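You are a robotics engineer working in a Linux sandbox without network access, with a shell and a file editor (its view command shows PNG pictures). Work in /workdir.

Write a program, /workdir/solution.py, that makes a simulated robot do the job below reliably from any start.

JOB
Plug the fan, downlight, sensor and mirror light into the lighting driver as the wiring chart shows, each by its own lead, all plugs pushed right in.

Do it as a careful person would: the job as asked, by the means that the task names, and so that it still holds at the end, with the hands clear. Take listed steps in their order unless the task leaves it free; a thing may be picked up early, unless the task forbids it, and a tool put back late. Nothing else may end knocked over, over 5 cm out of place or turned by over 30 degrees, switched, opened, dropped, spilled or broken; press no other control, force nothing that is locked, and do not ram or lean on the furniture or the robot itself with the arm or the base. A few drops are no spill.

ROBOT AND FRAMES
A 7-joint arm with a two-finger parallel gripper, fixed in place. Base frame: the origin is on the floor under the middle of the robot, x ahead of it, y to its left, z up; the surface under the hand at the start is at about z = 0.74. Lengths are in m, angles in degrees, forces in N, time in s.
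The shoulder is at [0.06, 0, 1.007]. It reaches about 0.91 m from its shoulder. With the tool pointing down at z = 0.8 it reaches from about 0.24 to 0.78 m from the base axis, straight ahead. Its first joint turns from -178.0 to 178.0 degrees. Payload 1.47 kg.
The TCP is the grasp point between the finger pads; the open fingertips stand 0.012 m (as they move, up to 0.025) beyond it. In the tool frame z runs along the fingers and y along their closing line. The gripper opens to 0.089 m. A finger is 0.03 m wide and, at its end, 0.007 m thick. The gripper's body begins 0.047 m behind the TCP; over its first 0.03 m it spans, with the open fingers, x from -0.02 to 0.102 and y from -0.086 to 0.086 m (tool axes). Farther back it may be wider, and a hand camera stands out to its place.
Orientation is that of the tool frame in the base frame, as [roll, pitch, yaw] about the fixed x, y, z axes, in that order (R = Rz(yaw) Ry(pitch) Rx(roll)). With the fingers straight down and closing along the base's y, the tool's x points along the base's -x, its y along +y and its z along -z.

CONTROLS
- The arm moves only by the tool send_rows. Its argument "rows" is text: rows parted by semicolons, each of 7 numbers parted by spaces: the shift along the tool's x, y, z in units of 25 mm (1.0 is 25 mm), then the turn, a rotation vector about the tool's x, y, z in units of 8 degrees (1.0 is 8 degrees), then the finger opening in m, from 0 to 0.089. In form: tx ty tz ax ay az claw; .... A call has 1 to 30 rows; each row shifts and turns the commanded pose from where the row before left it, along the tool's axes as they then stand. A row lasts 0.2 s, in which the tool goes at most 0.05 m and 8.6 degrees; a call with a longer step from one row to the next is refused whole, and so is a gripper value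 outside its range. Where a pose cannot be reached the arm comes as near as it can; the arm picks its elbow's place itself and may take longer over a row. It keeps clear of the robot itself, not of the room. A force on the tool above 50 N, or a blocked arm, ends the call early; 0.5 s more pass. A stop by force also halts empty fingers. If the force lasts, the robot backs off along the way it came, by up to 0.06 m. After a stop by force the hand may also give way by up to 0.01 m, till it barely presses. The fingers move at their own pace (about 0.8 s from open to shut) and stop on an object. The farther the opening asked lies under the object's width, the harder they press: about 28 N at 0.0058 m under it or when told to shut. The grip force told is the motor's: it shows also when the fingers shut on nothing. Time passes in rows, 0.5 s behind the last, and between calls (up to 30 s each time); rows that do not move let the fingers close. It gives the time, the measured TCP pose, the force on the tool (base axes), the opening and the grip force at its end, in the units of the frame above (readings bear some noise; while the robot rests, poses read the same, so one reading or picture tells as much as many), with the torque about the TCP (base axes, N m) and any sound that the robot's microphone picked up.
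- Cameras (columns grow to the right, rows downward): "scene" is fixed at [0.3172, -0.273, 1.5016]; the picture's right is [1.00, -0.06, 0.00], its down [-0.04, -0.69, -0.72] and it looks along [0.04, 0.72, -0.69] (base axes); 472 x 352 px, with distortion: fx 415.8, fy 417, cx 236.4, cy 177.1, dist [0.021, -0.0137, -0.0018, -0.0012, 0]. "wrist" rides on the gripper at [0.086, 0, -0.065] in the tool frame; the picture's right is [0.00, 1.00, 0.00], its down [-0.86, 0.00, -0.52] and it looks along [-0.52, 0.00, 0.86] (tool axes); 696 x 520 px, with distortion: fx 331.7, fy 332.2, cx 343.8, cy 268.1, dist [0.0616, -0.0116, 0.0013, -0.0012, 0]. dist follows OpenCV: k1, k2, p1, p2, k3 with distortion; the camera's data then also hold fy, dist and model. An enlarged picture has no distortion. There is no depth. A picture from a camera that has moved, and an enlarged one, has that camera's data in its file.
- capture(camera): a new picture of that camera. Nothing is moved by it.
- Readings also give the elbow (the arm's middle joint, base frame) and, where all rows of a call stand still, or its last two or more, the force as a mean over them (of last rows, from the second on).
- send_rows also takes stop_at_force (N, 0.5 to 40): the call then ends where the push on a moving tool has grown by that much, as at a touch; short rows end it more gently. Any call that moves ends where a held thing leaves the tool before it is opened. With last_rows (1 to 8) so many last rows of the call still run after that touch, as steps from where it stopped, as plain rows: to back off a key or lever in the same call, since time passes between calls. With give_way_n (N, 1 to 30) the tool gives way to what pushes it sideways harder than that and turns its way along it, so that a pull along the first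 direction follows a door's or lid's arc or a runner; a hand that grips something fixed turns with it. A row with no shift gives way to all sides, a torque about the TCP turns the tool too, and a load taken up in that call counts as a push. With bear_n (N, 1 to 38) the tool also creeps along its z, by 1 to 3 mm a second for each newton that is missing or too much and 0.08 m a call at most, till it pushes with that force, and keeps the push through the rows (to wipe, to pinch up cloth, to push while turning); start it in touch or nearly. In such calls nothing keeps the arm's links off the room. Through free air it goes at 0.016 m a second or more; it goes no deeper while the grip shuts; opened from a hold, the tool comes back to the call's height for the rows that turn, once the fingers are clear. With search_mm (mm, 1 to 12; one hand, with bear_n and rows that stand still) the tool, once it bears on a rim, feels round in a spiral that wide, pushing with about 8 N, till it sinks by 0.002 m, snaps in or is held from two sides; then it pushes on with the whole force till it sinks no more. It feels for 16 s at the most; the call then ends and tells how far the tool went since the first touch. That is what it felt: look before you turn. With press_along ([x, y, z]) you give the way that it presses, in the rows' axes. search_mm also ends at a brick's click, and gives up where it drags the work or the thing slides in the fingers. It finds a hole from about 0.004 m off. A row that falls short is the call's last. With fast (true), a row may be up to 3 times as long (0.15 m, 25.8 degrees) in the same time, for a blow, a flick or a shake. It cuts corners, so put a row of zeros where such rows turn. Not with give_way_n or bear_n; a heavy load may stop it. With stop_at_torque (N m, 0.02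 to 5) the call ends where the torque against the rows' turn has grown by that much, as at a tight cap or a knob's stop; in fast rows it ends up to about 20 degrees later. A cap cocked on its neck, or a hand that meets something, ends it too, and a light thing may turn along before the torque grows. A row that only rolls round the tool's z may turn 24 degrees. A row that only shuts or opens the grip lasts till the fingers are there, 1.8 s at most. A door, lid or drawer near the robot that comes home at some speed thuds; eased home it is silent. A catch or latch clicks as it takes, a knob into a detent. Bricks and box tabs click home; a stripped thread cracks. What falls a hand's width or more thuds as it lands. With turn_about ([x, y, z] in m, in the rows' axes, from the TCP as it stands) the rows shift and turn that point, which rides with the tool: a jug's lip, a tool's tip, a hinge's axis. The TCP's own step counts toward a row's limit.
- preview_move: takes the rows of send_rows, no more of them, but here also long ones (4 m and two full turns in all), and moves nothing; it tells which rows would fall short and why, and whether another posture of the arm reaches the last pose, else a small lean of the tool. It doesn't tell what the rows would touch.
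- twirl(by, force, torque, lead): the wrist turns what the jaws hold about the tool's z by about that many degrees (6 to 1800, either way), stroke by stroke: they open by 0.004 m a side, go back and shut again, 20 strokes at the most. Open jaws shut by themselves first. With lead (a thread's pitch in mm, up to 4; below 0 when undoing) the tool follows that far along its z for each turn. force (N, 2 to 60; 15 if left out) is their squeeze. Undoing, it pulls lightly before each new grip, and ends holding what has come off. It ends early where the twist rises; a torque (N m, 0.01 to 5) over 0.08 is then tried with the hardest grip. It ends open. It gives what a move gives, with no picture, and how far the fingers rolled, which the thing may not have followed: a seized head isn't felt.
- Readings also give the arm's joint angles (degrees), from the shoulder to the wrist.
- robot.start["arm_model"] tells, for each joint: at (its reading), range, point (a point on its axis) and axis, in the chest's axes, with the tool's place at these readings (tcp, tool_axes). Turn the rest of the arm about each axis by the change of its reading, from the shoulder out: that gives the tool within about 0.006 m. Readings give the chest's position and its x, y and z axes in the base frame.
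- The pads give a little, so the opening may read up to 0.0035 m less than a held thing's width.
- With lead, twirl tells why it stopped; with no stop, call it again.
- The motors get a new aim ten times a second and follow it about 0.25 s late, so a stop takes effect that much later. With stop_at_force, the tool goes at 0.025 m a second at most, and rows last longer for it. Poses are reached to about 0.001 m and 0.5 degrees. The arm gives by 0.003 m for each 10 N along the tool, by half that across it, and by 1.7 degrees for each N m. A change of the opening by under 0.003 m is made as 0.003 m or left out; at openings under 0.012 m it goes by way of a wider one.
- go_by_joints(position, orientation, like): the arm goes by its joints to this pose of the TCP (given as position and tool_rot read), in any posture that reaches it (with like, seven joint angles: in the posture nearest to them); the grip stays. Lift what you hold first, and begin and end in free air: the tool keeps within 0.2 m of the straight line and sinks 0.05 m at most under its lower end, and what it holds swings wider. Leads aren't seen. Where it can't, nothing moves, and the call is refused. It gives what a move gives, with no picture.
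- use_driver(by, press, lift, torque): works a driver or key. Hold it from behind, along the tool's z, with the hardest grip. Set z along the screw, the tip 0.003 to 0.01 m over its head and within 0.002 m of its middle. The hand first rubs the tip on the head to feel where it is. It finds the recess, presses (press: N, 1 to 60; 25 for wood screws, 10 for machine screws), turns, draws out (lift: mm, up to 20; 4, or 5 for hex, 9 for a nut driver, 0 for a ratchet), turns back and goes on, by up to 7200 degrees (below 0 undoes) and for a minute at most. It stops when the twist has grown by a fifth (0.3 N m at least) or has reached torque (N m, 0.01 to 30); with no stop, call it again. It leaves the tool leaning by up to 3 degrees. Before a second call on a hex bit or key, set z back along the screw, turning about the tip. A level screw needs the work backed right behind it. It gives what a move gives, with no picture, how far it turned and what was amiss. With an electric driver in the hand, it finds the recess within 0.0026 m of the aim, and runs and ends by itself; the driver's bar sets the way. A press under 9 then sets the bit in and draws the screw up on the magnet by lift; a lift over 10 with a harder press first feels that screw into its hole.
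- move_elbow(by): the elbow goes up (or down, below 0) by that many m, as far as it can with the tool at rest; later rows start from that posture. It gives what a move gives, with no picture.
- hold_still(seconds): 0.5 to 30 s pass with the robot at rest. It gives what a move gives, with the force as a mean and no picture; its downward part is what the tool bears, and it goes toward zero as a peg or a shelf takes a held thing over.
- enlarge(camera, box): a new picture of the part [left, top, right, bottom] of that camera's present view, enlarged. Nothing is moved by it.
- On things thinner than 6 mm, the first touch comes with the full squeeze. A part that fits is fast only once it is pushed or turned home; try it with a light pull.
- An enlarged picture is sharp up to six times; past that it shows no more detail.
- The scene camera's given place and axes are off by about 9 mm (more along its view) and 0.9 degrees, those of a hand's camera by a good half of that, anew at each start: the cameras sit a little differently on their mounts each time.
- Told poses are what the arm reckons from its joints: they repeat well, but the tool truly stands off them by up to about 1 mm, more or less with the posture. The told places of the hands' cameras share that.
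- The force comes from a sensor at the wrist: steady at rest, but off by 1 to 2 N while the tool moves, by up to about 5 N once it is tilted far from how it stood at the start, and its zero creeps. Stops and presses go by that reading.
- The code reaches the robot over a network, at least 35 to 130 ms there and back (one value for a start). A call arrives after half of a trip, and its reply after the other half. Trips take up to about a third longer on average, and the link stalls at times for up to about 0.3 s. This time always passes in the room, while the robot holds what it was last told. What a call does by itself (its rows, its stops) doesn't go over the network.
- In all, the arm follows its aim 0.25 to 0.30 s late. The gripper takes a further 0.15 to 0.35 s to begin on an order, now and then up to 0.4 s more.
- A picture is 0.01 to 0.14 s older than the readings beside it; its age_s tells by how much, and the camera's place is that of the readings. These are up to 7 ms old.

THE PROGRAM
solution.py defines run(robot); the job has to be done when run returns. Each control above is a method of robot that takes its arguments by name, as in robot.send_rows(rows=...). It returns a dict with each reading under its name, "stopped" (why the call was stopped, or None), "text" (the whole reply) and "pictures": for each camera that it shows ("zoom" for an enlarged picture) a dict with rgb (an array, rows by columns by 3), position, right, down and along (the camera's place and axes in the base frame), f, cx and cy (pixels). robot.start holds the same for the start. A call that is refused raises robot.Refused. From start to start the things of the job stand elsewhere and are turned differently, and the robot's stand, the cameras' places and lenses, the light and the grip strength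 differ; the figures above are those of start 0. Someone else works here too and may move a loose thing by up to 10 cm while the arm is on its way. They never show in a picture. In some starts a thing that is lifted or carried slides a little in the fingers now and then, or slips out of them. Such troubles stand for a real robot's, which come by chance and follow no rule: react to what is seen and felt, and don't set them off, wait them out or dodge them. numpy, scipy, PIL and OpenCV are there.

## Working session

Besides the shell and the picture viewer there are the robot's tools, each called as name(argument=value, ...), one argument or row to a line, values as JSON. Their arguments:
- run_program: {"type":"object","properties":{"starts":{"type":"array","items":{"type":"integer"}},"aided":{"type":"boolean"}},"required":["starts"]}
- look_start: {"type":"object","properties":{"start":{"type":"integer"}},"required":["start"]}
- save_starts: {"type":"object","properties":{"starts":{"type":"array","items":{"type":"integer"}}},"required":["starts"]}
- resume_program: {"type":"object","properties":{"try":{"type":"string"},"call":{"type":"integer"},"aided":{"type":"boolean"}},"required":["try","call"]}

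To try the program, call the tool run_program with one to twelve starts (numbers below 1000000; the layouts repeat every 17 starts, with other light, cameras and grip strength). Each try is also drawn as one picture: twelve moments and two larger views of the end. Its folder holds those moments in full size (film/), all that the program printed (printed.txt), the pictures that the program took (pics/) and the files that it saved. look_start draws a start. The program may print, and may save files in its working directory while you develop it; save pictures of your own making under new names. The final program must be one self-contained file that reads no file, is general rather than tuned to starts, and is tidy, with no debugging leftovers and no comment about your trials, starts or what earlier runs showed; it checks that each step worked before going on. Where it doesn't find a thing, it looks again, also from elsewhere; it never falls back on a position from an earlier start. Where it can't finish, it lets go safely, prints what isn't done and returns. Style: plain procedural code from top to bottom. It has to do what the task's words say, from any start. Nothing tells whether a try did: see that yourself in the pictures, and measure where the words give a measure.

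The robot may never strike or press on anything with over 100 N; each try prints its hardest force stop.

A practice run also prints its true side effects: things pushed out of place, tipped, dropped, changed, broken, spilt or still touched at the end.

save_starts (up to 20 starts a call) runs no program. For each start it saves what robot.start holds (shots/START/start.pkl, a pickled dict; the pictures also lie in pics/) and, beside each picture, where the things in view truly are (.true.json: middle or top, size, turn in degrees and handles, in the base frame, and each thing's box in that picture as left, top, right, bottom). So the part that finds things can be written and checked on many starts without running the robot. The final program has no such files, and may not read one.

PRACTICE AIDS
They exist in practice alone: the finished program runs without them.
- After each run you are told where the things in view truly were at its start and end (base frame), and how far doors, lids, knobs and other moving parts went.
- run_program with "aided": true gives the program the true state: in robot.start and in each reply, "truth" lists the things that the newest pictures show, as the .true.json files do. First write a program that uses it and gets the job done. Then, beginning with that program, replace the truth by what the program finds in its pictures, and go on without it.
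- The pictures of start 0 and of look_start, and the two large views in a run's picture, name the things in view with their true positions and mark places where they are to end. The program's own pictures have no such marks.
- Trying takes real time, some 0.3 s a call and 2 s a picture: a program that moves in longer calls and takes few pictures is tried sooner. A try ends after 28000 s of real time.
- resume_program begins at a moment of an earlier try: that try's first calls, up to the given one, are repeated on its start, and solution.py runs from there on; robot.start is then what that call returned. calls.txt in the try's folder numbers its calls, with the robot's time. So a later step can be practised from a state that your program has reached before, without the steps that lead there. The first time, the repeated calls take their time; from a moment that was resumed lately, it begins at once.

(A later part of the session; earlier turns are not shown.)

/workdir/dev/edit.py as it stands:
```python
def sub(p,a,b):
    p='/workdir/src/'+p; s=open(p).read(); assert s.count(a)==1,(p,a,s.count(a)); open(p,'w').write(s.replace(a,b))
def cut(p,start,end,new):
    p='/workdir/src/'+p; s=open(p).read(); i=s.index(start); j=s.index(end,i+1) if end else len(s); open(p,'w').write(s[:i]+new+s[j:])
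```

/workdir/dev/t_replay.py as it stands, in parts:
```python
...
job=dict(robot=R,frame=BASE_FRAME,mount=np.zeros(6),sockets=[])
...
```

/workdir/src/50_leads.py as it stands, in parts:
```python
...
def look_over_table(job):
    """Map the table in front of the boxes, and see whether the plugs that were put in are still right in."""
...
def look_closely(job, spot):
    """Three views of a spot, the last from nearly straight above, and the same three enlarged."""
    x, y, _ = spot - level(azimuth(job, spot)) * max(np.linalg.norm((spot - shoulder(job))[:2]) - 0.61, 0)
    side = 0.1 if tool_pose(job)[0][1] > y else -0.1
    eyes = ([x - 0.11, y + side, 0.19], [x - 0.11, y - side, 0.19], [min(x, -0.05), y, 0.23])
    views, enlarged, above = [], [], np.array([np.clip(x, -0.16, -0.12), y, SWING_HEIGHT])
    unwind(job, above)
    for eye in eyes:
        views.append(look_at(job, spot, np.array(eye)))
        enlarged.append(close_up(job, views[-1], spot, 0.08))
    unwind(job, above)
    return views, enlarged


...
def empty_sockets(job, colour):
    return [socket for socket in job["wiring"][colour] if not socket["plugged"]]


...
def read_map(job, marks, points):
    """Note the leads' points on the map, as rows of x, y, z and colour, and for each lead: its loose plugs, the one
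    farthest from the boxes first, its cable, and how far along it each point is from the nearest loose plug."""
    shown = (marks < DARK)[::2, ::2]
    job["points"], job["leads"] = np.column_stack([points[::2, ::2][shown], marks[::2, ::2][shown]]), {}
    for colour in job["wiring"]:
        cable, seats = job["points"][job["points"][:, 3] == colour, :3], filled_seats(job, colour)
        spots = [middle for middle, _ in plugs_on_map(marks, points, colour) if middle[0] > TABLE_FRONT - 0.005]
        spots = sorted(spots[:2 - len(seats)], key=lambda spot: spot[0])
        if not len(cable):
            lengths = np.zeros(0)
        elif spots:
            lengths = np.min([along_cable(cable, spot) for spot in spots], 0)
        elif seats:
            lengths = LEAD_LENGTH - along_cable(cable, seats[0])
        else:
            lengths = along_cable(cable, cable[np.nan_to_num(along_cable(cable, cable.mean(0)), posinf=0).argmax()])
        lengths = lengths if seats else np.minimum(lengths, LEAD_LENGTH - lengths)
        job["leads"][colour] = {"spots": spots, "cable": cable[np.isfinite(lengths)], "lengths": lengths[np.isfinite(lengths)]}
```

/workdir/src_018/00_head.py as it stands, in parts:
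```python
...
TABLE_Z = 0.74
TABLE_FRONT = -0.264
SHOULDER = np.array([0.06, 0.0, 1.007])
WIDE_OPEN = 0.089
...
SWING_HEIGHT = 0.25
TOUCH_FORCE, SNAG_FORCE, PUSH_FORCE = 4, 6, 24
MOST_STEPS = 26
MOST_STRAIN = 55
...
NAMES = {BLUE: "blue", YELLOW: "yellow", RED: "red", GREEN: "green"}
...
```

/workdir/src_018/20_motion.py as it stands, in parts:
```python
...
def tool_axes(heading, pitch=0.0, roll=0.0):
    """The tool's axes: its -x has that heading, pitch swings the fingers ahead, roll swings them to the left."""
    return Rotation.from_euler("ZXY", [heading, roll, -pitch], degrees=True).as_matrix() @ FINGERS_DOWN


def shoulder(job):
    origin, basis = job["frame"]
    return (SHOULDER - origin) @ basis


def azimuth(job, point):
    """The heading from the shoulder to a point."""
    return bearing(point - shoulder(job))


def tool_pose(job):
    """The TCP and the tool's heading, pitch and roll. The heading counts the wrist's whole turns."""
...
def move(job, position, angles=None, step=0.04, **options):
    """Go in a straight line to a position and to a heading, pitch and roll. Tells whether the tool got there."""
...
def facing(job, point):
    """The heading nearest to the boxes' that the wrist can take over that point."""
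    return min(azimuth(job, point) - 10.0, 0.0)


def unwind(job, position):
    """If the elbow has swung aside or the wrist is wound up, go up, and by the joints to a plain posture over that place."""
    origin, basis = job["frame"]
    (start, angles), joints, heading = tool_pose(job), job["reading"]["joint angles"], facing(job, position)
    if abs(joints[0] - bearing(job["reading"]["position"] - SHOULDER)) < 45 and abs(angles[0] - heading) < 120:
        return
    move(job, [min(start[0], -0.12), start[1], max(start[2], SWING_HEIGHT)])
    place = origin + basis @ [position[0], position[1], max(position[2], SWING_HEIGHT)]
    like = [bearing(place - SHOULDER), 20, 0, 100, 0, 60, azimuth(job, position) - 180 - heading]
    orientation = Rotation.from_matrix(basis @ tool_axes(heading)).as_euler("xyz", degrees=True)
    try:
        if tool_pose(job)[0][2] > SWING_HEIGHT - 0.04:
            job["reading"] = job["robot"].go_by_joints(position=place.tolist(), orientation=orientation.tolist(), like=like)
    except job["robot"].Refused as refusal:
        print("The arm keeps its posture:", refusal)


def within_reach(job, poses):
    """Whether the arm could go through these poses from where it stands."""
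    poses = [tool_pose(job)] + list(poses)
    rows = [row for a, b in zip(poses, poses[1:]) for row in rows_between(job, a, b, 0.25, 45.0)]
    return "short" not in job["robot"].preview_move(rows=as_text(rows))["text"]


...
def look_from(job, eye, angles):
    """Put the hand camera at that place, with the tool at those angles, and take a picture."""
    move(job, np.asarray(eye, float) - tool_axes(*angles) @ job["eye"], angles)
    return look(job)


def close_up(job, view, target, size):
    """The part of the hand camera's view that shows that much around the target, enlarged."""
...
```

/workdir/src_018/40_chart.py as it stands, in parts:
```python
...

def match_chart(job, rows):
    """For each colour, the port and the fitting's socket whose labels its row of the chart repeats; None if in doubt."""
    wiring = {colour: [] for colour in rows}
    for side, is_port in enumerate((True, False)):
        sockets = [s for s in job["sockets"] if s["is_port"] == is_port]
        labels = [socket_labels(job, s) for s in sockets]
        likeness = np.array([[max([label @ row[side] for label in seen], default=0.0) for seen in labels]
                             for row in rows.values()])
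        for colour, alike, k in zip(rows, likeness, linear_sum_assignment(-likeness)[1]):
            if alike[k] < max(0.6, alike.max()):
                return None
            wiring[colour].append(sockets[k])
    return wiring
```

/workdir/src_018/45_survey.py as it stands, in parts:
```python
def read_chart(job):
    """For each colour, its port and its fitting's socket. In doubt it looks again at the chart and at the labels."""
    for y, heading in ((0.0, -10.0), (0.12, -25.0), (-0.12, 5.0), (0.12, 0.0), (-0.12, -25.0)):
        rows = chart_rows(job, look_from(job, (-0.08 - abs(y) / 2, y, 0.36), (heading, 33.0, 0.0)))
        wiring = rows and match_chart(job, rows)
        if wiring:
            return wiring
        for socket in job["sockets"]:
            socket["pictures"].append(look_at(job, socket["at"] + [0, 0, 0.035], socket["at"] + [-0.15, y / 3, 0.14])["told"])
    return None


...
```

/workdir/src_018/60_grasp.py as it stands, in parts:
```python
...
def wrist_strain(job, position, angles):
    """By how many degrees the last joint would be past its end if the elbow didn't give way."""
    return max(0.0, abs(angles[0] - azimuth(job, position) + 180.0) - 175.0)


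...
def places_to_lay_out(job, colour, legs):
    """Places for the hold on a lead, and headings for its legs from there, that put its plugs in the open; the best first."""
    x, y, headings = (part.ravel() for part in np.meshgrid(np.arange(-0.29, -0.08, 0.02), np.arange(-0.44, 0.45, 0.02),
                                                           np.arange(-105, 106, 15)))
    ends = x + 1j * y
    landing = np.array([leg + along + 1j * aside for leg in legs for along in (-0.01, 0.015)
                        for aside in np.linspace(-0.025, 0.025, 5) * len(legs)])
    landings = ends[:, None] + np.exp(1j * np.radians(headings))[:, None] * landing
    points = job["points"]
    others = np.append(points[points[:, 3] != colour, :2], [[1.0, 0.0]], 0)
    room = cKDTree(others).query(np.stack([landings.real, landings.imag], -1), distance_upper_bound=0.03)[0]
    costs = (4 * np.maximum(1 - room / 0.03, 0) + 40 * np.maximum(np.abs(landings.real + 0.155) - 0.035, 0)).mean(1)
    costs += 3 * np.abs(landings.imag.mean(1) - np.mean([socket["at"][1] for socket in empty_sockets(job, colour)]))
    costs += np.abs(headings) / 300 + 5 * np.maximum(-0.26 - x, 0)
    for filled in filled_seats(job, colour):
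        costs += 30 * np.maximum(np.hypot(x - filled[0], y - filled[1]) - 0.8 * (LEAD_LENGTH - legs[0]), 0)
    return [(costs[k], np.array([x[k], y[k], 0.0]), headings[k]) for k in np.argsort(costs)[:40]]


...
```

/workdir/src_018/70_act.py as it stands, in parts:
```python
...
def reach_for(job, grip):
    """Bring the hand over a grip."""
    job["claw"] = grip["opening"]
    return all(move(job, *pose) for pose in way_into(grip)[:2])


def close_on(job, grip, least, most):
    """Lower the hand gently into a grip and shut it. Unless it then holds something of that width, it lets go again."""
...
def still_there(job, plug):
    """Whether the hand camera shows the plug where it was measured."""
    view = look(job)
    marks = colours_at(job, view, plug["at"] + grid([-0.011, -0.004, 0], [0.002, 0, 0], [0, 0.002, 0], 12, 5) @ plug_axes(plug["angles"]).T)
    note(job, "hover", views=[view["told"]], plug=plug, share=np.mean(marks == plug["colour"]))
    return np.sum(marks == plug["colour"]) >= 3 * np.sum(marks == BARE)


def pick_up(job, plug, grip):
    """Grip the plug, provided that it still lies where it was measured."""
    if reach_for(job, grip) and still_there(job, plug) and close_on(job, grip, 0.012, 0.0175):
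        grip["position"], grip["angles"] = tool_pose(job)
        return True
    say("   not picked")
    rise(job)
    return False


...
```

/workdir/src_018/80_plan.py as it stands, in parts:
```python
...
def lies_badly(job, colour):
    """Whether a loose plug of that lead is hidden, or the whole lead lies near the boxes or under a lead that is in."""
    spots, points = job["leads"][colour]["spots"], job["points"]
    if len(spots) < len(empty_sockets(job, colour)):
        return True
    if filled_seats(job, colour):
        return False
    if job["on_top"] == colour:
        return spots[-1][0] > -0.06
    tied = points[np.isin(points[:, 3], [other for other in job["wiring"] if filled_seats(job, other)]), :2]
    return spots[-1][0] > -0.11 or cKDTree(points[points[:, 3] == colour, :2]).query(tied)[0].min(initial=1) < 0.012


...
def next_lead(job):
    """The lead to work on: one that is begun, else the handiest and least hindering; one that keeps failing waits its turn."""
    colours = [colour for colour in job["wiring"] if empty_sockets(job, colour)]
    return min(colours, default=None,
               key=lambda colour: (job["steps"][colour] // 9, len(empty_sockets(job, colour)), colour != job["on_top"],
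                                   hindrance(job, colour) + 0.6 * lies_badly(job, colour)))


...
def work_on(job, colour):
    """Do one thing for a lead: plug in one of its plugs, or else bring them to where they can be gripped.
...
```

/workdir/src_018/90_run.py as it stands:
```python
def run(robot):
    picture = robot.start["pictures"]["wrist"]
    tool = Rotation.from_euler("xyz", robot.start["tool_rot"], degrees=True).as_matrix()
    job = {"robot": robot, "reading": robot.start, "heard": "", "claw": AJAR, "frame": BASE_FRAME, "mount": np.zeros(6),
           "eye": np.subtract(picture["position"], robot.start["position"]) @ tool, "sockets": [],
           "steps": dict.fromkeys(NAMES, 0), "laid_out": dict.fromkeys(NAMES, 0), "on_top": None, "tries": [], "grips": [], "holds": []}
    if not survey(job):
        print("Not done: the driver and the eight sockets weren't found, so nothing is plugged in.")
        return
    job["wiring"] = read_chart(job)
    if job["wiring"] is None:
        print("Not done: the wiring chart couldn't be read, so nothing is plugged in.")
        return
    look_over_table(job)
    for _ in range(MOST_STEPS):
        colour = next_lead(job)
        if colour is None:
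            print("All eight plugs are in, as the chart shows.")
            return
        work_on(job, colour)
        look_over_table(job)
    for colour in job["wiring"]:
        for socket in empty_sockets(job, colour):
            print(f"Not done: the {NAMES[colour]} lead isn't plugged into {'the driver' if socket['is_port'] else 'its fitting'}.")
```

View /workdir/view/b.png

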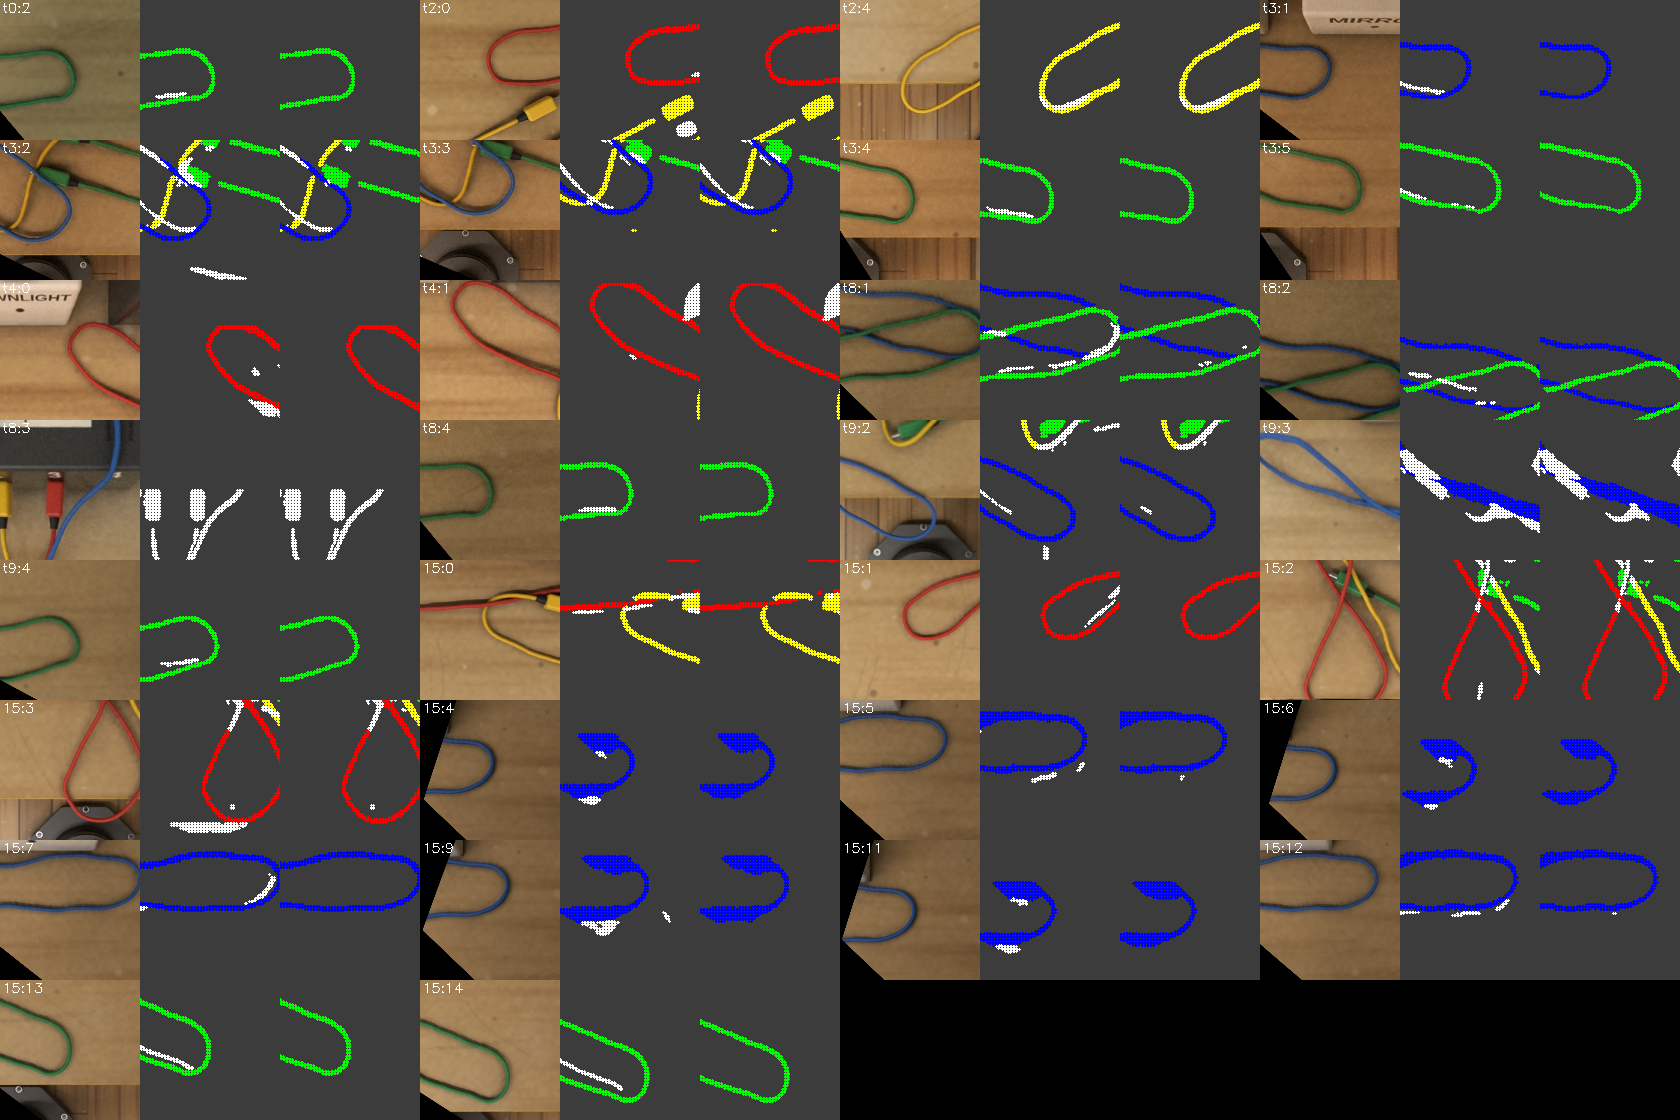

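```bash
cd /workdir && cat > /tmp/e.py <<'EOF'
exec(open('dev/edit.py').read())
sub('00_head.py','TABLE_FRONT = -0.264\n','TABLE_FRONT, TABLE_END = -0.264, 0.60\n')
# wall
sub('20_motion.py','''def unwind(job, position):''','''def overhang(position, angles):
    """By how much, to the left, the hand or the wrist would stand out over an end of the table, where a wall may be."""
    ys = (position + np.array([[0, 0, 0], [0.08, 0, -0.08], [0, 0, -0.33]]) @ tool_axes(*angles).T)[:, 1]
    return max(ys.max() - TABLE_END + 0.06, 0.0) + min(ys.min() + TABLE_END - 0.06, 0.0)


def unwind(job, position):''')
sub('20_motion.py','''    (start, angles), joints, heading = tool_pose(job), job["reading"]["joint angles"], facing(job, position)
''','''    x, y = np.clip(position[0], -0.16, -0.12), np.clip(position[1], -0.25, 0.25)
    position = np.array([x, y, max(position[2], SWING_HEIGHT)])
    (start, angles), joints, heading = tool_pose(job), job["reading"]["joint angles"], facing(job, position)
''')
sub('20_motion.py','''    move(job, [min(start[0], -0.12), start[1], max(start[2], SWING_HEIGHT)])
    place = origin + basis @ [position[0], position[1], max(position[2], SWING_HEIGHT)]
''','''    move(job, [min(start[0], -0.12), np.clip(start[1], -0.3, 0.3), max(start[2], SWING_HEIGHT)])
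    place = origin + basis @ position
''')
sub('20_motion.py','''    """Whether the arm could go through these poses from where it stands."""
''','''    """Whether the arm could go through these poses from where it stands."""
    if any(overhang(*pose) for pose in poses):
        return False
''')
sub('20_motion.py','''    move(job, np.asarray(eye, float) - tool_axes(*angles) @ job["eye"], angles)
''','''    position = np.asarray(eye, float) - tool_axes(*angles) @ job["eye"]
    move(job, position - [0, overhang(position, angles), 0], angles)
''')
sub('50_leads.py','''    side = 0.1 if tool_pose(job)[0][1] > y else -0.1
    eyes = ([x - 0.11, y + side, 0.19], [x - 0.11, y - side, 0.19], [min(x, -0.05), y, 0.23])
    views, enlarged, above = [], [], np.array([np.clip(x, -0.16, -0.12), y, SWING_HEIGHT])
    unwind(job, above)
''','''    side, between = 0.1 if tool_pose(job)[0][1] > y else -0.1, np.clip(y, -0.3, 0.3)
    eyes = ([x - 0.11, between + side, 0.19], [x - 0.11, between - side, 0.19], [min(x, -0.05), y, 0.23])
    views, enlarged = [], []
    unwind(job, spot)
''')
sub('50_leads.py','''        enlarged.append(close_up(job, views[-1], spot, 0.08))
    unwind(job, above)
''','''        enlarged.append(close_up(job, views[-1], spot, 0.08))
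    unwind(job, spot)
''')
# order of the plugs
sub('50_leads.py','key=lambda spot: spot[0])','key=lambda spot: -abs(spot[0] + 0.18))')
sub('50_leads.py','''its loose plugs, the one
    farthest from the boxes first, its cable''','''its loose plugs, the one
    nearest to the boxes or the edge first, its cable''')
sub('80_plan.py','''    if job["on_top"] == colour:
        return spots[-1][0] > -0.06
''','''    foremost = max(spot[0] for spot in spots)
    if job["on_top"] == colour:
        return foremost > -0.06
''')
sub('80_plan.py','return spots[-1][0] > -0.11','return foremost > -0.11')
# laying out
sub('60_grasp.py','''    costs += 3 * np.abs(landings.imag.mean(1) - np.mean([socket["at"][1] for socket in empty_sockets(job, colour)]))
    costs += np.abs(headings) / 300 + 5 * np.maximum(-0.26 - x, 0)
''','''    goal = np.mean([socket["at"] for socket in empty_sockets(job, colour)], 0)
    costs += 3 * np.abs(landings.imag.mean(1) - goal[1]) + 0.3 * (headings * azimuth(job, goal) > 0)
    costs += np.abs(headings) / 300 + 5 * np.maximum(-0.26 - x, 0)
''')
sub('60_grasp.py','''    """By how many degrees the last joint would be past its end if the elbow didn't give way."""
    return max(0.0, abs(angles[0] - azimuth(job, position) + 180.0) - 175.0)
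''','''    """By how many degrees the last joint would be past its end if the elbow didn't give way; this counts more near the robot."""
    nearness = max(0.45 / np.linalg.norm((position - shoulder(job))[:2]), 1.0)
    return max(0.0, abs(angles[0] - azimuth(job, position) + 180.0) - 175.0) * nearness ** 2
''')
sub('70_act.py','''    if reach_for(job, grip) and still_there(job, plug) and close_on(job, grip, 0.012, 0.0175):''',
'''    widest = 0.0205 if abs(plug["angles"][2]) > 12 else 0.0175
    if reach_for(job, grip) and still_there(job, plug) and close_on(job, grip, 0.012, widest):''')
# chart
sub('40_chart.py','''        for colour, alike, k in zip(rows, likeness, linear_sum_assignment(-likeness)[1]):
            if alike[k] < max(0.6, alike.max()):
                return None
            wiring[colour].append(sockets[k])
''','''        chosen = linear_sum_assignment(-likeness)[1]
        if sum(alike[k] < max(0.6, alike.max()) for alike, k in zip(likeness, chosen)) > spare:
            return None
        for colour, k in zip(rows, chosen):
            wiring[colour].append(sockets[k])
''')
sub('40_chart.py','''def match_chart(job, rows):
    """For each colour, the port and the fitting's socket whose labels its row of the chart repeats; None if in doubt."""''',
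'''def match_chart(job, rows, spare):
    """For each colour, the port and the fitting's socket whose labels its row of the chart repeats; None if in doubt.

    Of either kind, that many labels may stay unclear and be told by the others."""''')
sub('45_survey.py','wiring = rows and match_chart(job, rows)','wiring = rows and match_chart(job, rows, 1 if y else 0)')
cut('90_run.py','    for _ in range(MOST_STEPS):',None,'''    for _ in range(MOST_STEPS):
        colour = next_lead(job)
        if colour is None:
            break
        work_on(job, colour)
        look_over_table(job)
    left = [(colour, socket) for colour in job["wiring"] for socket in empty_sockets(job, colour)]
    for colour, socket in left:
        print(f"Not done: the {NAMES[colour]} lead isn't plugged into {'the driver' if socket['is_port'] else 'its fitting'}.")
    if not left:
        print("All eight plugs are in, as the chart shows.")
''')
sub('00_head.py','MOST_STEPS = 26','MOST_STEPS = 32')
EOF
python3 /tmp/e.py && dev/build.sh dev/common.py && cat dev/t_replay.py dev/t_plan.py | head -80; python3 dev/steps.py runs/018_start15 | cut -c1-420
```

```text
exec(open('dev/lib.py').read())
d=sys.argv[1]
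def pic(f):
    p=json.load(open(f[:-4]+'.json')); p['rgb']=cv2.imread(f)[...,::-1].copy(); return p
P=[pic(f) for f in sorted(glob.glob(d+'/pics/*wrist.png'))[1:20]]
print({k:v for k,v in P[0].items() if k!='rgb'})
it=iter(P)
def look_from(job,*a): return as_view(next(it),job['frame'],job['mount'])
class R: start={'pictures':{'scene':pic(d+'/pics/000_scene.png'),'wrist':pic(d+'/pics/000_wrist.png')}}
job=dict(robot=R,frame=BASE_FRAME,mount=np.zeros(6),sockets=[])
print(survey(job),job['table_colour'],[s['at'].round(3) for s in job['sockets']])
ims=[]
for k in range(5):
    v=look_from(job); rows=chart_rows(job,v); print(k,rows is not None)
    m=colours_in(job,v); ims.append(np.uint8([[0,0,255],[255,255,0],[255,0,0],[0,255,0],[0,0,0],[128,128,128]])[m][::2,::2])
    if rows:
        for side,is_port in enumerate((True,False)):
            so=[s for s in job['sockets'] if s['is_port']==is_port]; labels=[socket_labels(job,s) for s in so]
            print([len(l) for l in labels],np.array([[max([l@row[side] for l in seen],default=0) for seen in labels] for row in rows.values()]).round(2).tolist())
save('view/b.png',tile(ims,3))
ims=[]
for s in job['sockets']:
    if s['is_port']: continue
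    step,width=0.0004,0.088
    points = grid(s["at"] + [0, width / 2, 0.031], [0, -step, 0], [0, 0, -step], int(width / step), 62)
    for p in s['pictures']:
        v=as_view(p,job['frame'],job['mount']); patch,ins=sample(v,grey(v),points)
        ink = cv2.normalize(-patch, None, 0, 255, cv2.NORM_MINMAX).astype(np.uint8); mask = cv2.threshold(ink, 0, 255, cv2.THRESH_OTSU)[1]
        ims.append(cv2.resize(np.dstack([np.vstack([np.uint8(patch),mask])]*3),None,fx=2,fy=2))
save('view/b.png',tile(ims,4))
exec(open('dev/lib.py').read())
def job_of(e):
    job=pickle.loads(e['state']); job.update(steps=dict.fromkeys(NAMES,0),laid_out=dict.fromkeys(NAMES,0),on_top=None,tries=[],grips=[],holds=[])
    pts=grid([0.04, 0.55, PLUG_HALF[2]], [0, -0.001, 0], [-0.001, 0, 0], 1100, 345); read_map(job,e['marks'],pts); return job
if __name__=='__main__':
  for d in sys.argv[1:]:
    t=time.time(); e=[e for e in pickle.load(open(d+'/log.pkl','rb')) if e['kind']=='map'][0]; job=job_of(e)
    print(d,{NAMES[c]:(round(float(hindrance(job,c)),2),int(lies_badly(job,c))) for c in NAMES},NAMES[next_lead(job)],round(time.time()-t,1))
== runs/018_start15
#0(0) | yellow [-200 142 7] [-113 0 -2] -> -0.18 | plug in tu=0 | G | SNAP
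#1(1) | yellow [-103 95 7] [-104 0 -2] -> 0.023 | lay out [-144 134 1] [132] tu=-360 ba=0 fl=-2 be=3 from 63 to [-230 -60] 60 | G | held 0.0016
#2(1) | yellow [-144 39 7] [35 0 2] -> 0.023 | plug in tu=-360 to=0.0862 | G | SNAP
#3(2) | lay out [-189 268 1] [248 252] tu=0 ba=0 fl=-2 be=3 to=0 from 310 to [-230 400] -75 | G | held 0.0024
#4(2) | red [-193 169 7] [-109 0 0] -> -0.023 | plug in tu=0 ro=8 ba=3 be=3 to=0.0738 | G | SNAP
#5(3) | red [-96 39 7] [27 0 0] -> 0.325 | lay out [-195 10 13] [109] tu=-360 ba=0 fl=-2 from 333 to [-230 240] 45 | G | MOVE [-196 11 112] [-207 0 0] got [-192 10 109] [-207 0 0] F [4 3 -2] 0.0029 J [62 -3 -3 141 0 41 40] the force on the tool changed by | held 0.0029
#6(3) | MOVE [-24 41 149] [0 -12 0] got [-106 113 143] [0 10 0] F [0 1 0] 0.024 J [175 -51 -92 118 -64 66 -115] None | red [-96 41 7] [28 0 1] -> 0.325 | lay out [-235 31 6] [161] tu=-360 ba=0 fl=-2 from 335 to [-230 180] 60 | G | MOVE [-236 32 138] [-205 0 0] got [-233 32 117] [-205 0 0] F [4 2 -1] 0.0032 J [50 -10 14 147 3 42 41] the force on the tool changed by | held 0.0032
#7(3) | red [-91 56 7] [39 0 2] -> 0.325 | plug in tu=0 ba=3 op=20 to=0.154 | G | SNAP
#8(4) | MOVE [-90 -574 113] [-42 -9 0] got [-88 -559 116] [-42 -7 0] F [0 0 0] 0.024 J [-5 72 30 23 -28 94 -177] None | MOVE [5 -473 151] [-42 -10 0] got [-82 -550 119] [-42 -7 0] F [0 0 0] 0.024 J [-3 72 30 21 -28 96 -176] None | lay out [-66 -391 28] [208 292] tu=-360 ba=0 fl=-2 from 378 to [-110 0] 105 | grip False short 1.8 width 0.0
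#9(4) | MOVE [-5 -438 149] [-41 -12 0] got [-45 -475 136] [-41 -11 0] F [0 0 0] 0.024 J [5 71 21 19 -19 101 -172] None | lay out [-66 -388 54] [206 294] tu=-360 ba=0 fl=-2 from 369 to [-190 -100] 90 | grip False short 1.3 width 0.0
#10(4) | MOVE [-82 -573 113] [-42 -9 0] got [-80 -555 117] [-42 -6 0] F [0 0 0] 0.024 J [-4 71 28 25 -26 93 -176] None | MOVE [6 -472 152] [-42 -9 0] got [-78 -551 119] [-42 -6 0] F [0 0 0] 0.024 J [-5 69 29 29 -26 92 -175] None | lay out [-25 -403 27] [234 266] tu=-360 le=12 ro=-10 ba=0 op=16 fl=-2 from 137 to [-110 320] -105 | grip False short 1.5 width 0.0
#11(4) | lay out [-51 -397 59] [220 280] tu=-360 ba=0 fl=-2 from 380 to [-230 40] 75 | grip False short 1.2 width 0.0
#12(4) | blue [-63 -169 7] [93 0 -0] -> 0.18 | blue [-19 -167 7] [92 0 -2] -> 0.069 | lay out [-57 -323 1] [142 358] tu=-360 ro=-10 ba=0 op=16 fl=-2 be=0 from 353 to [-170 -100] 90 | grip False short 1.6 width 0.0008
#13(4) | blue [-63 -169 7] [93 0 -0] -> 0.18 | blue [-19 -167 7] [93 0 -2] -> 0.069 | MOVE [0 -456 149] [-42 -12 0] got [-88 -540 119] [-42 -9 0] F [0 0 0] 0.0236 J [-5 69 31 28 -28 95 -174] None | lay out [-62 -447 68] [249 251] tu=-360 ba=0 fl=-2 from 125 to [-110 320] -105 | grip False short 0.8 width 0.0
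#14(4) | blue [-63 -170 7] [93 0 -0] -> 0.18 | blue [-19 -167 7] [92 0 -2] -> 0.069 | lay out [-55 -304 2] [123 377] tu=-360 ro=-10 ba=0 fl=-2 be=0 from 352 to [-150 440] -90 | grip False short 1.4 width 0.0
#15(4) | blue [-63 -170 7] [93 0 -0] -> 0.18 | blue [-18.6 -164 ] [-19 -167 7] [92 0 -2] -> 0.069 | MOVE [-81 -573 113] [-42 -9 0] got [-81 -555 117] [-42 -6 0] F [0 0 0] 0.024 J [-6 71 33 26 -31 93 -175] None | MOVE [7 -472 152] [-42 -9 0] got [-74 -546 118] [-42 -6 0] F [1 0 0] 0.024 J [-4 72 33 23 -30 95 -174] None | lay out [-64 -384 18] [203 297] tu=-360 ba=0 fl=-2 from 361 to [-190 -100] 90 | grip False short 1
#16(4) | blue [-62.1 -166 ] [-63 -169 7] [93 0 -0] -> 0.18 | blue [-18 -163.1] [-19 -167 7] [93 0 -2] -> 0.069 | lay out [-63 -381 58] [198 302] tu=-360 ba=0 fl=-2 from 360 to [-190 -100] 90 | grip False short 1.0 width 0.0
#17(4) | lay out [-248 -239 35 ] [222 278] tu=-360 ba=0 fl=-2 to=0 from 360 to [-230 -20] -75 | grip False short 0.8 width 0.0
#18(4) | lay out [-233 -211 54] [185 315] tu=-360 ba=0 fl=-2 from 341 to [-210 -400] 75 | grip False short 1.1 width 0.0
#19(4) | lay out [-252 -241 1] [225 275] tu=-360 ba=0 fl=-2 be=3 to=0 from 378 to [-290 -440] 60 | G | held 0.0024
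#20(4) | green [-238 -217 7] [57 0 -1] -> -0.069 | plug in tu=-360 | G | SNAP
#21(5) | green [-108 -233 7] [-12 0 2] -> -0.325 | plug in tu=-360 | G | SNAP
#22(6) | blue [-62.2 -167 ] [-63 -169 7] [93 0 3] -> 0.18 | blue [-19 -167 7] [93 0 -2] -> 0.069 | shift tu=-360 ba=-14 op=19 to=0 to [-99 -197 26 ] -312.015 | G
#23(6) | blue [-109 -209.2] [-108 -204 7] [63 0 1] -> 0.18 | plug in tu=-180 le=20 ba=17 be=0 to=0.225 | G | MOVE [-70 180 100] [-180 -20 0] got [-100 -67 99] [-142 -20 0] F [1 0 -1] 0.0139 J [7 8 37 138 20 21 -57] the force on the tool changed by
#24(6) | blue [-92 -45 9] [62 -8 -1] -> 0.18 | plug in tu=-360 ba=3 so=15 to=0.159 | G | SNAP
#25(7) | blue [-21.3 -143 ] [-24 -141 7] [-20 0 -1] -> 0.069 | plug in tu=0 le=10 ro=-8 ba=12 be=0 to=0.0864 | G | SNAP
#26(8) | real 1536 maps 27
```

run_program(
  starts=[1,5,6,7,12,10,15,17,20,21,25,26],
  aided=true,
)

```text
start 1: the program ran to its end; ended at 819 s after 450 calls; force stops 0; side effects: none; picture: runs/020_start1/film.png
truly, at the start (base frame, m): blue lead middle [0.485, 0.33, 0.743]; blue plug middle [0.347, 0.382, 0.747], turned 15.0 degrees; blue plug middle [0.369, 0.42, 0.747], turned -8.0 degrees; yellow lead middle [0.023, 0.495, 0.74]; yellow plug middle [0.157, 0.434, 0.747], turned -85.0 degrees; yellow plug middle [0.169, 0.476, 0.747], turned -112.0 degrees; red lead middle [0.205, 0.636, 0.743]; red plug middle [0.261, 0.512, 0.747], turned 28.0 degrees; red plug middle [0.303, 0.522, 0.747], turned 120.0 degrees; green lead middle [0.433, 0.27, 0.743]; green plug middle [0.289, 0.302, 0.747], turned -51.0 degrees; green plug middle [0.305, 0.343, 0.747], turned -102.0 degrees; wiring chart middle [0.605, 0.631, 0.873], turned -51.0 degrees
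truly, at the end (base frame, m): blue lead middle [0.213, 0.448, 0.754]; blue plug middle [0.275, 0.587, 0.776], turned 76.0 degrees; blue plug middle [0.354, 0.508, 0.776], turned 49.0 degrees; yellow lead middle [0.36, 0.31, 0.754]; yellow plug middle [0.53, 0.332, 0.776], turned -73.0 degrees; yellow plug middle [0.386, 0.476, 0.776], turned -128.0 degrees; red lead middle [0.22, 0.485, 0.756]; red plug middle [0.419, 0.443, 0.776], turned -126.0 degrees; red plug middle [0.173, 0.689, 0.776], turned 127.0 degrees; green lead middle [0.491, 0.252, 0.756]; green plug middle [0.452, 0.411, 0.776], turned 32.0 degrees; green plug middle [0.633, 0.23, 0.776], turned 53.0 degrees
All eight plugs are in, as the chart shows.

start 5: the program ran to its end; ended at 686 s after 416 calls; force stops 0; side effects: none; picture: runs/020_start5/film.png
truly, at the start (base frame, m): blue lead middle [0.48, -0.071, 0.743]; blue plug middle [0.411, 0.051, 0.747], turned 166.0 degrees; blue plug middle [0.447, 0.075, 0.747], turned 108.0 degrees; yellow lead middle [0.304, 0.372, 0.743]; yellow plug middle [0.338, 0.229, 0.747], turned -158.0 degrees; yellow plug middle [0.379, 0.245, 0.747], turned 68.0 degrees; red lead middle [0.468, 0.292, 0.743]; red plug middle [0.456, 0.151, 0.747], turned 60.0 degrees; red plug middle [0.499, 0.146, 0.747], turned 90.0 degrees; green lead middle [0.378, -0.012, 0.743]; green plug middle [0.338, 0.13, 0.747], turned -113.0 degrees; green plug middle [0.382, 0.136, 0.747], turned -164.0 degrees
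truly, at the end (base frame, m): blue lead middle [0.368, 0.224, 0.754]; blue plug middle [0.51, 0.27, 0.776], turned -9.0 degrees; blue plug middle [0.51, 0.159, 0.776], turned 9.0 degrees; yellow lead middle [0.373, 0.009, 0.753]; yellow plug middle [0.51, -0.09, 0.776], turned -176.0 degrees; yellow plug middle [0.51, 0.113, 0.775], turned -165.0 degrees; red lead middle [0.398, 0.237, 0.755]; red plug middle [0.51, 0.067, 0.775], turned -179.0 degrees; red plug middle [0.51, 0.415, 0.776], turned -175.0 degrees; green lead middle [0.38, -0.108, 0.753]; green plug middle [0.51, 0.021, 0.776], turned -11.0 degrees; green plug middle [0.51, -0.235, 0.776], turned -30.0 degrees
All eight plugs are in, as the chart shows.

start 6: the program ran to its end; ended at 798 s after 456 calls; force stops 0; side effects: none; picture: runs/020_start6/film.png
truly, at the start (base frame, m): blue lead middle [0.508, 0.307, 0.743]; blue plug middle [0.391, 0.396, 0.747], turned -2.0 degrees; blue plug middle [0.422, 0.426, 0.747], turned -25.0 degrees; yellow lead middle [0.204, 0.512, 0.743]; yellow plug middle [0.283, 0.388, 0.747], turned -130.0 degrees; yellow plug middle [0.316, 0.417, 0.747], turned 63.0 degrees; red lead middle [0.251, 0.665, 0.743]; red plug middle [0.309, 0.544, 0.747], turned 24.0 degrees; red plug middle [0.352, 0.553, 0.747], turned 122.0 degrees; green lead middle [0.509, 0.141, 0.743]; green plug middle [0.41, 0.251, 0.747], turned -87.0 degrees; green plug middle [0.447, 0.275, 0.747], turned -137.0 degrees
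truly, at the end (base frame, m): blue lead middle [0.244, 0.488, 0.754]; blue plug middle [0.311, 0.622, 0.776], turned 62.0 degrees; blue plug middle [0.389, 0.544, 0.776], turned 61.0 degrees; yellow lead middle [0.398, 0.343, 0.753]; yellow plug middle [0.565, 0.368, 0.776], turned 54.0 degrees; yellow plug middle [0.422, 0.511, 0.776], turned -126.0 degrees; red lead middle [0.258, 0.521, 0.755]; red plug middle [0.454, 0.479, 0.776], turned -108.0 degrees; red plug middle [0.208, 0.725, 0.776], turned -106.0 degrees; green lead middle [0.485, 0.263, 0.755]; green plug middle [0.487, 0.446, 0.776], turned 24.0 degrees; green plug middle [0.668, 0.265, 0.776], turned 51.0 degrees
All eight plugs are in, as the chart shows.

start 7: the program ran to its end; ended at 866 s after 486 calls; force stops 0; side effects: none; picture: runs/020_start7/film.png
truly, at the start (base frame, m): blue lead middle [0.427, 0.327, 0.743]; blue plug middle [0.342, 0.446, 0.747], turned 14.0 degrees; blue plug middle [0.38, 0.467, 0.747], turned 95.0 degrees; yellow lead middle [0.133, 0.482, 0.743]; yellow plug middle [0.242, 0.383, 0.747], turned -141.0 degrees; yellow plug middle [0.266, 0.42, 0.747], turned -132.0 degrees; red lead middle [0.199, 0.616, 0.743]; red plug middle [0.297, 0.507, 0.747], turned 47.0 degrees; red plug middle [0.325, 0.541, 0.747], turned 84.0 degrees; green lead middle [0.453, 0.183, 0.743]; green plug middle [0.355, 0.294, 0.747], turned 169.0 degrees; green plug middle [0.39, 0.314, 0.747], turned -76.0 degrees
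truly, at the end (base frame, m): blue lead middle [0.215, 0.517, 0.754]; blue plug middle [0.275, 0.657, 0.776], turned 65.0 degrees; blue plug middle [0.354, 0.579, 0.776], turned -75.0 degrees; yellow lead middle [0.361, 0.379, 0.753]; yellow plug middle [0.53, 0.403, 0.776], turned -115.0 degrees; yellow plug middle [0.386, 0.546, 0.776], turned -97.0 degrees; red lead middle [0.223, 0.554, 0.757]; red plug middle [0.419, 0.514, 0.776], turned 47.0 degrees; red plug middle [0.173, 0.76, 0.776], turned -178.0 degrees; green lead middle [0.451, 0.297, 0.755]; green plug middle [0.451, 0.481, 0.775], turned 42.0 degrees; green plug middle [0.632, 0.301, 0.776], turned 16.0 degrees
All eight plugs are in, as the chart shows.

start 12: the program ran to its end; ended at 697 s after 411 calls; force stops 0; side effects: none; picture: runs/020_start12/film.png
truly, at the start (base frame, m): blue lead middle [0.522, 0.106, 0.743]; blue plug middle [0.438, 0.227, 0.747], turned -20.0 degrees; blue plug middle [0.477, 0.247, 0.747], turned -43.0 degrees; yellow lead middle [0.184, 0.401, 0.743]; yellow plug middle [0.257, 0.273, 0.747], turned -133.0 degrees; yellow plug middle [0.292, 0.3, 0.747], turned 60.0 degrees; red lead middle [0.175, 0.563, 0.743]; red plug middle [0.247, 0.435, 0.747], turned 35.0 degrees; red plug middle [0.282, 0.462, 0.747], turned 71.0 degrees; green lead middle [0.419, 0.012, 0.734]; green plug middle [0.378, 0.153, 0.747], turned -28.0 degrees; green plug middle [0.422, 0.159, 0.747], turned -10.0 degrees
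truly, at the end (base frame, m): blue lead middle [0.22, 0.371, 0.754]; blue plug middle [0.275, 0.516, 0.776], turned 123.0 degrees; blue plug middle [0.354, 0.438, 0.776], turned 41.0 degrees; yellow lead middle [0.363, 0.237, 0.752]; yellow plug middle [0.53, 0.262, 0.776], turned -121.0 degrees; yellow plug middle [0.386, 0.405, 0.775], turned -139.0 degrees; red lead middle [0.217, 0.415, 0.754]; red plug middle [0.419, 0.372, 0.775], turned -130.0 degrees; red plug middle [0.173, 0.619, 0.776], turned -112.0 degrees; green lead middle [0.451, 0.157, 0.755]; green plug middle [0.451, 0.34, 0.776], turned 45.0 degrees; green plug middle [0.633, 0.159, 0.776], turned 59.0 degrees
All eight plugs are in, as the chart shows.

start 10: the program ran to its end; ended at 922 s after 551 calls; force stops 0; side effects: none; picture: runs/020_start10/film.png
truly, at the start (base frame, m): blue lead middle [0.525, 0.252, 0.743]; blue plug middle [0.405, 0.314, 0.747], turned -121.0 degrees; blue plug middle [0.417, 0.356, 0.747], turned 139.0 degrees; yellow lead middle [0.019, 0.475, 0.743]; yellow plug middle [0.125, 0.373, 0.747], turned -117.0 degrees; yellow plug middle [0.151, 0.409, 0.747], turned 76.0 degrees; red lead middle [0.184, 0.544, 0.743]; red plug middle [0.249, 0.412, 0.747], turned 32.0 degrees; red plug middle [0.285, 0.437, 0.747], turned 68.0 degrees; green lead middle [0.334, 0.194, 0.743]; green plug middle [0.278, 0.33, 0.747], turned -90.0 degrees; green plug middle [0.321, 0.34, 0.747], turned -157.0 degrees
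truly, at the end (base frame, m): blue lead middle [0.159, 0.44, 0.756]; blue plug middle [0.24, 0.551, 0.776], turned 57.0 degrees; blue plug middle [0.318, 0.473, 0.776], turned 41.0 degrees; yellow lead middle [0.326, 0.273, 0.752]; yellow plug middle [0.494, 0.297, 0.775], turned -144.0 degrees; yellow plug middle [0.351, 0.44, 0.775], turned -130.0 degrees; red lead middle [0.182, 0.452, 0.755]; red plug middle [0.383, 0.408, 0.776], turned -132.0 degrees; red plug middle [0.137, 0.654, 0.776], turned -104.0 degrees; green lead middle [0.415, 0.192, 0.754]; green plug middle [0.416, 0.375, 0.776], turned 46.0 degrees; green plug middle [0.597, 0.194, 0.775], turned 43.0 degrees
All eight plugs are in, as the chart shows.

start 15: the program ran to its end; ended at 860 s after 483 calls; force stops 0; side effects: none; picture: runs/020_start15/film.png
truly, at the start (base frame, m): blue lead middle [0.612, 0.224, 0.743]; blue plug middle [0.489, 0.305, 0.747], turned 2.0 degrees; blue plug middle [0.519, 0.338, 0.747], turned -21.0 degrees; yellow lead middle [0.124, 0.579, 0.743]; yellow plug middle [0.172, 0.428, 0.747], turned 124.0 degrees; yellow plug middle [0.197, 0.467, 0.747], turned -62.0 degrees; red lead middle [0.211, 0.572, 0.743]; red plug middle [0.289, 0.448, 0.747], turned -102.0 degrees; red plug middle [0.322, 0.476, 0.747], turned 102.0 degrees; green lead middle [0.384, 0.226, 0.743]; green plug middle [0.314, 0.356, 0.747], turned -100.0 degrees; green plug middle [0.356, 0.371, 0.747], turned -151.0 degrees
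truly, at the end (base frame, m): blue lead middle [0.208, 0.452, 0.754]; blue plug middle [0.275, 0.587, 0.776], turned 72.0 degrees; blue plug middle [0.354, 0.508, 0.775], turned 56.0 degrees; yellow lead middle [0.36, 0.31, 0.752]; yellow plug middle [0.53, 0.332, 0.776], turned -155.0 degrees; yellow plug middle [0.386, 0.476, 0.775], turned -124.0 degrees; red lead middle [0.217, 0.487, 0.755]; red plug middle [0.419, 0.443, 0.776], turned -112.0 degrees; red plug middle [0.173, 0.689, 0.776], turned -98.0 degrees; green lead middle [0.45, 0.228, 0.755]; green plug middle [0.451, 0.411, 0.776], turned 44.0 degrees; green plug middle [0.632, 0.23, 0.776], turned 43.0 degrees
All eight plugs are in, as the chart shows.

start 17: the program ran to its end; ended at 825 s after 448 calls; force stops 0; side effects: none; picture: runs/020_start17/film.png
truly, at the start (base frame, m): blue lead middle [0.559, 0.226, 0.743]; blue plug middle [0.434, 0.294, 0.747], turned 177.0 degrees; blue plug middle [0.454, 0.333, 0.747], turned 139.0 degrees; yellow lead middle [0.211, 0.477, 0.743]; yellow plug middle [0.24, 0.332, 0.747], turned 179.0 degrees; yellow plug middle [0.282, 0.347, 0.747], turned 30.0 degrees; red lead middle [0.235, 0.563, 0.744]; red plug middle [0.328, 0.456, 0.747], turned -19.0 degrees; red plug middle [0.362, 0.483, 0.747], turned 146.0 degrees; green lead middle [0.507, 0.123, 0.743]; green plug middle [0.382, 0.202, 0.747], turned -71.0 degrees; green plug middle [0.411, 0.235, 0.747], turned -122.0 degrees
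truly, at the end (base frame, m): blue lead middle [0.197, 0.469, 0.754]; blue plug middle [0.275, 0.587, 0.776], turned 58.0 degrees; blue plug middle [0.354, 0.508, 0.776], turned 61.0 degrees; yellow lead middle [0.363, 0.307, 0.752]; yellow plug middle [0.529, 0.332, 0.775], turned -179.0 degrees; yellow plug middle [0.386, 0.476, 0.776], turned -130.0 degrees; red lead middle [0.217, 0.486, 0.755]; red plug middle [0.419, 0.443, 0.776], turned -142.0 degrees; red plug middle [0.173, 0.689, 0.776], turned -104.0 degrees; green lead middle [0.451, 0.227, 0.754]; green plug middle [0.451, 0.411, 0.775], turned 56.0 degrees; green plug middle [0.633, 0.23, 0.776], turned 33.0 degrees
All eight plugs are in, as the chart shows.

start 20: the program ran to its end; ended at 891 s after 497 calls; force stops 0; side effects: none; picture: runs/020_start20/film.png
truly, at the start (base frame, m): blue lead middle [0.519, 0.256, 0.743]; blue plug middle [0.41, 0.327, 0.747], turned -115.0 degrees; blue plug middle [0.42, 0.37, 0.747], turned 90.0 degrees; yellow lead middle [0.202, 0.402, 0.743]; yellow plug middle [0.29, 0.281, 0.747], turned -165.0 degrees; yellow plug middle [0.318, 0.315, 0.747], turned -118.0 degrees; red lead middle [0.211, 0.473, 0.743]; red plug middle [0.31, 0.376, 0.747], turned -46.0 degrees; red plug middle [0.347, 0.4, 0.747], turned 141.0 degrees; green lead middle [0.446, 0.078, 0.743]; green plug middle [0.354, 0.193, 0.747], turned -90.0 degrees; green plug middle [0.392, 0.215, 0.747], turned -141.0 degrees
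truly, at the end (base frame, m): blue lead middle [0.197, 0.401, 0.754]; blue plug middle [0.275, 0.516, 0.776], turned 53.0 degrees; blue plug middle [0.354, 0.437, 0.775], turned 44.0 degrees; yellow lead middle [0.357, 0.242, 0.753]; yellow plug middle [0.53, 0.262, 0.776], turned -155.0 degrees; yellow plug middle [0.386, 0.405, 0.776], turned -80.0 degrees; red lead middle [0.218, 0.419, 0.755]; red plug middle [0.419, 0.373, 0.775], turned -131.0 degrees; red plug middle [0.173, 0.618, 0.776], turned -98.0 degrees; green lead middle [0.451, 0.156, 0.754]; green plug middle [0.451, 0.34, 0.775], turned 50.0 degrees; green plug middle [0.633, 0.159, 0.775], turned 33.0 degrees
All eight plugs are in, as the chart shows.

start 21: the program ran to its end; ended at 840 s after 458 calls; force stops 0; side effects: none; picture: runs/020_start21/film.png
truly, at the start (base frame, m): blue lead middle [0.603, 0.293, 0.744]; blue plug middle [0.496, 0.387, 0.747], turned 133.0 degrees; blue plug middle [0.525, 0.419, 0.747], turned 152.0 degrees; yellow lead middle [0.181, 0.583, 0.744]; yellow plug middle [0.22, 0.441, 0.747], turned 75.0 degrees; yellow plug middle [0.258, 0.459, 0.747], turned -65.0 degrees; red lead middle [0.174, 0.55, 0.744]; red plug middle [0.302, 0.48, 0.747], turned 160.0 degrees; red plug middle [0.32, 0.52, 0.747], turned -15.0 degrees; green lead middle [0.564, 0.25, 0.743]; green plug middle [0.437, 0.325, 0.747], turned -71.0 degrees; green plug middle [0.465, 0.359, 0.747], turned -122.0 degrees
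truly, at the end (base frame, m): blue lead middle [0.2, 0.535, 0.755]; blue plug middle [0.275, 0.657, 0.776], turned 69.0 degrees; blue plug middle [0.354, 0.579, 0.776], turned 36.0 degrees; yellow lead middle [0.361, 0.428, 0.755]; yellow plug middle [0.529, 0.403, 0.776], turned -60.0 degrees; yellow plug middle [0.386, 0.547, 0.776], turned -14.0 degrees; red lead middle [0.22, 0.558, 0.754]; red plug middle [0.419, 0.514, 0.776], turned -122.0 degrees; red plug middle [0.173, 0.76, 0.776], turned -155.0 degrees; green lead middle [0.45, 0.298, 0.755]; green plug middle [0.451, 0.481, 0.776], turned 29.0 degrees; green plug middle [0.632, 0.301, 0.776], turned 30.0 degrees
All eight plugs are in, as the chart shows.

start 25: the program ran to its end; ended at 1175 s after 637 calls; force stops 0; side effects: none; picture: runs/020_start25/film.png
truly, at the start (base frame, m): blue lead middle [0.577, 0.145, 0.743]; blue plug middle [0.479, 0.253, 0.747], turned -30.0 degrees; blue plug middle [0.512, 0.279, 0.747], turned 116.0 degrees; yellow lead middle [0.166, 0.446, 0.745]; yellow plug middle [0.243, 0.314, 0.747], turned 95.0 degrees; yellow plug middle [0.259, 0.344, 0.747], turned -64.0 degrees; red lead middle [0.223, 0.437, 0.743]; red plug middle [0.343, 0.356, 0.747], turned 154.0 degrees; red plug middle [0.364, 0.392, 0.747], turned 126.0 degrees; green lead middle [0.546, 0.122, 0.744]; green plug middle [0.416, 0.185, 0.747], turned -49.0 degrees; green plug middle [0.436, 0.222, 0.747], turned -78.0 degrees
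truly, at the end (base frame, m): blue lead middle [0.286, 0.395, 0.758]; blue plug middle [0.311, 0.551, 0.776], turned 45.0 degrees; blue plug middle [0.387, 0.471, 0.776], turned -45.0 degrees; yellow lead middle [0.398, 0.273, 0.751]; yellow plug middle [0.565, 0.297, 0.776], turned -149.0 degrees; yellow plug middle [0.421, 0.44, 0.775], turned -136.0 degrees; red lead middle [0.252, 0.452, 0.753]; red plug middle [0.453, 0.408, 0.775], turned -132.0 degrees; red plug middle [0.208, 0.654, 0.776], turned -116.0 degrees; green lead middle [0.484, 0.193, 0.755]; green plug middle [0.487, 0.375, 0.776], turned 46.0 degrees; green plug middle [0.668, 0.194, 0.776], turned 36.0 degrees; wiring chart middle [0.537, 0.688, 0.873], turned -50.0 degrees
All eight plugs are in, as the chart shows.

start 26: the program ran to its end; ended at 1054 s after 574 calls; force stops 0; side effects: none; picture: runs/020_start26/film.png
truly, at the start (base frame, m): blue lead middle [0.482, 0.348, 0.743]; blue plug middle [0.35, 0.415, 0.747], turned -12.0 degrees; blue plug middle [0.375, 0.45, 0.747], turned 4.0 degrees; yellow lead middle [0.16, 0.544, 0.743]; yellow plug middle [0.194, 0.402, 0.747], turned -52.0 degrees; yellow plug middle [0.235, 0.417, 0.747], turned 129.0 degrees; red lead middle [0.092, 0.628, 0.744]; red plug middle [0.23, 0.571, 0.747], turned -10.0 degrees; red plug middle [0.238, 0.621, 0.747], turned -5.0 degrees; green lead middle [0.412, 0.289, 0.743]; green plug middle [0.271, 0.332, 0.747], turned -56.0 degrees; green plug middle [0.29, 0.371, 0.747], turned -106.0 degrees
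truly, at the end (base frame, m): blue lead middle [0.171, 0.491, 0.756]; blue plug middle [0.24, 0.622, 0.775], turned -14.0 degrees; blue plug middle [0.318, 0.544, 0.776], turned 46.0 degrees; yellow lead middle [0.336, 0.376, 0.759]; yellow plug middle [0.494, 0.368, 0.776], turned -134.0 degrees; yellow plug middle [0.351, 0.511, 0.776], turned -122.0 degrees; red lead middle [0.183, 0.522, 0.754]; red plug middle [0.383, 0.479, 0.776], turned -129.0 degrees; red plug middle [0.137, 0.725, 0.776], turned -146.0 degrees; green lead middle [0.414, 0.263, 0.756]; green plug middle [0.416, 0.446, 0.776], turned 62.0 degrees; green plug middle [0.597, 0.265, 0.776], turned 38.0 degrees
All eight plugs are in, as the chart shows.
```

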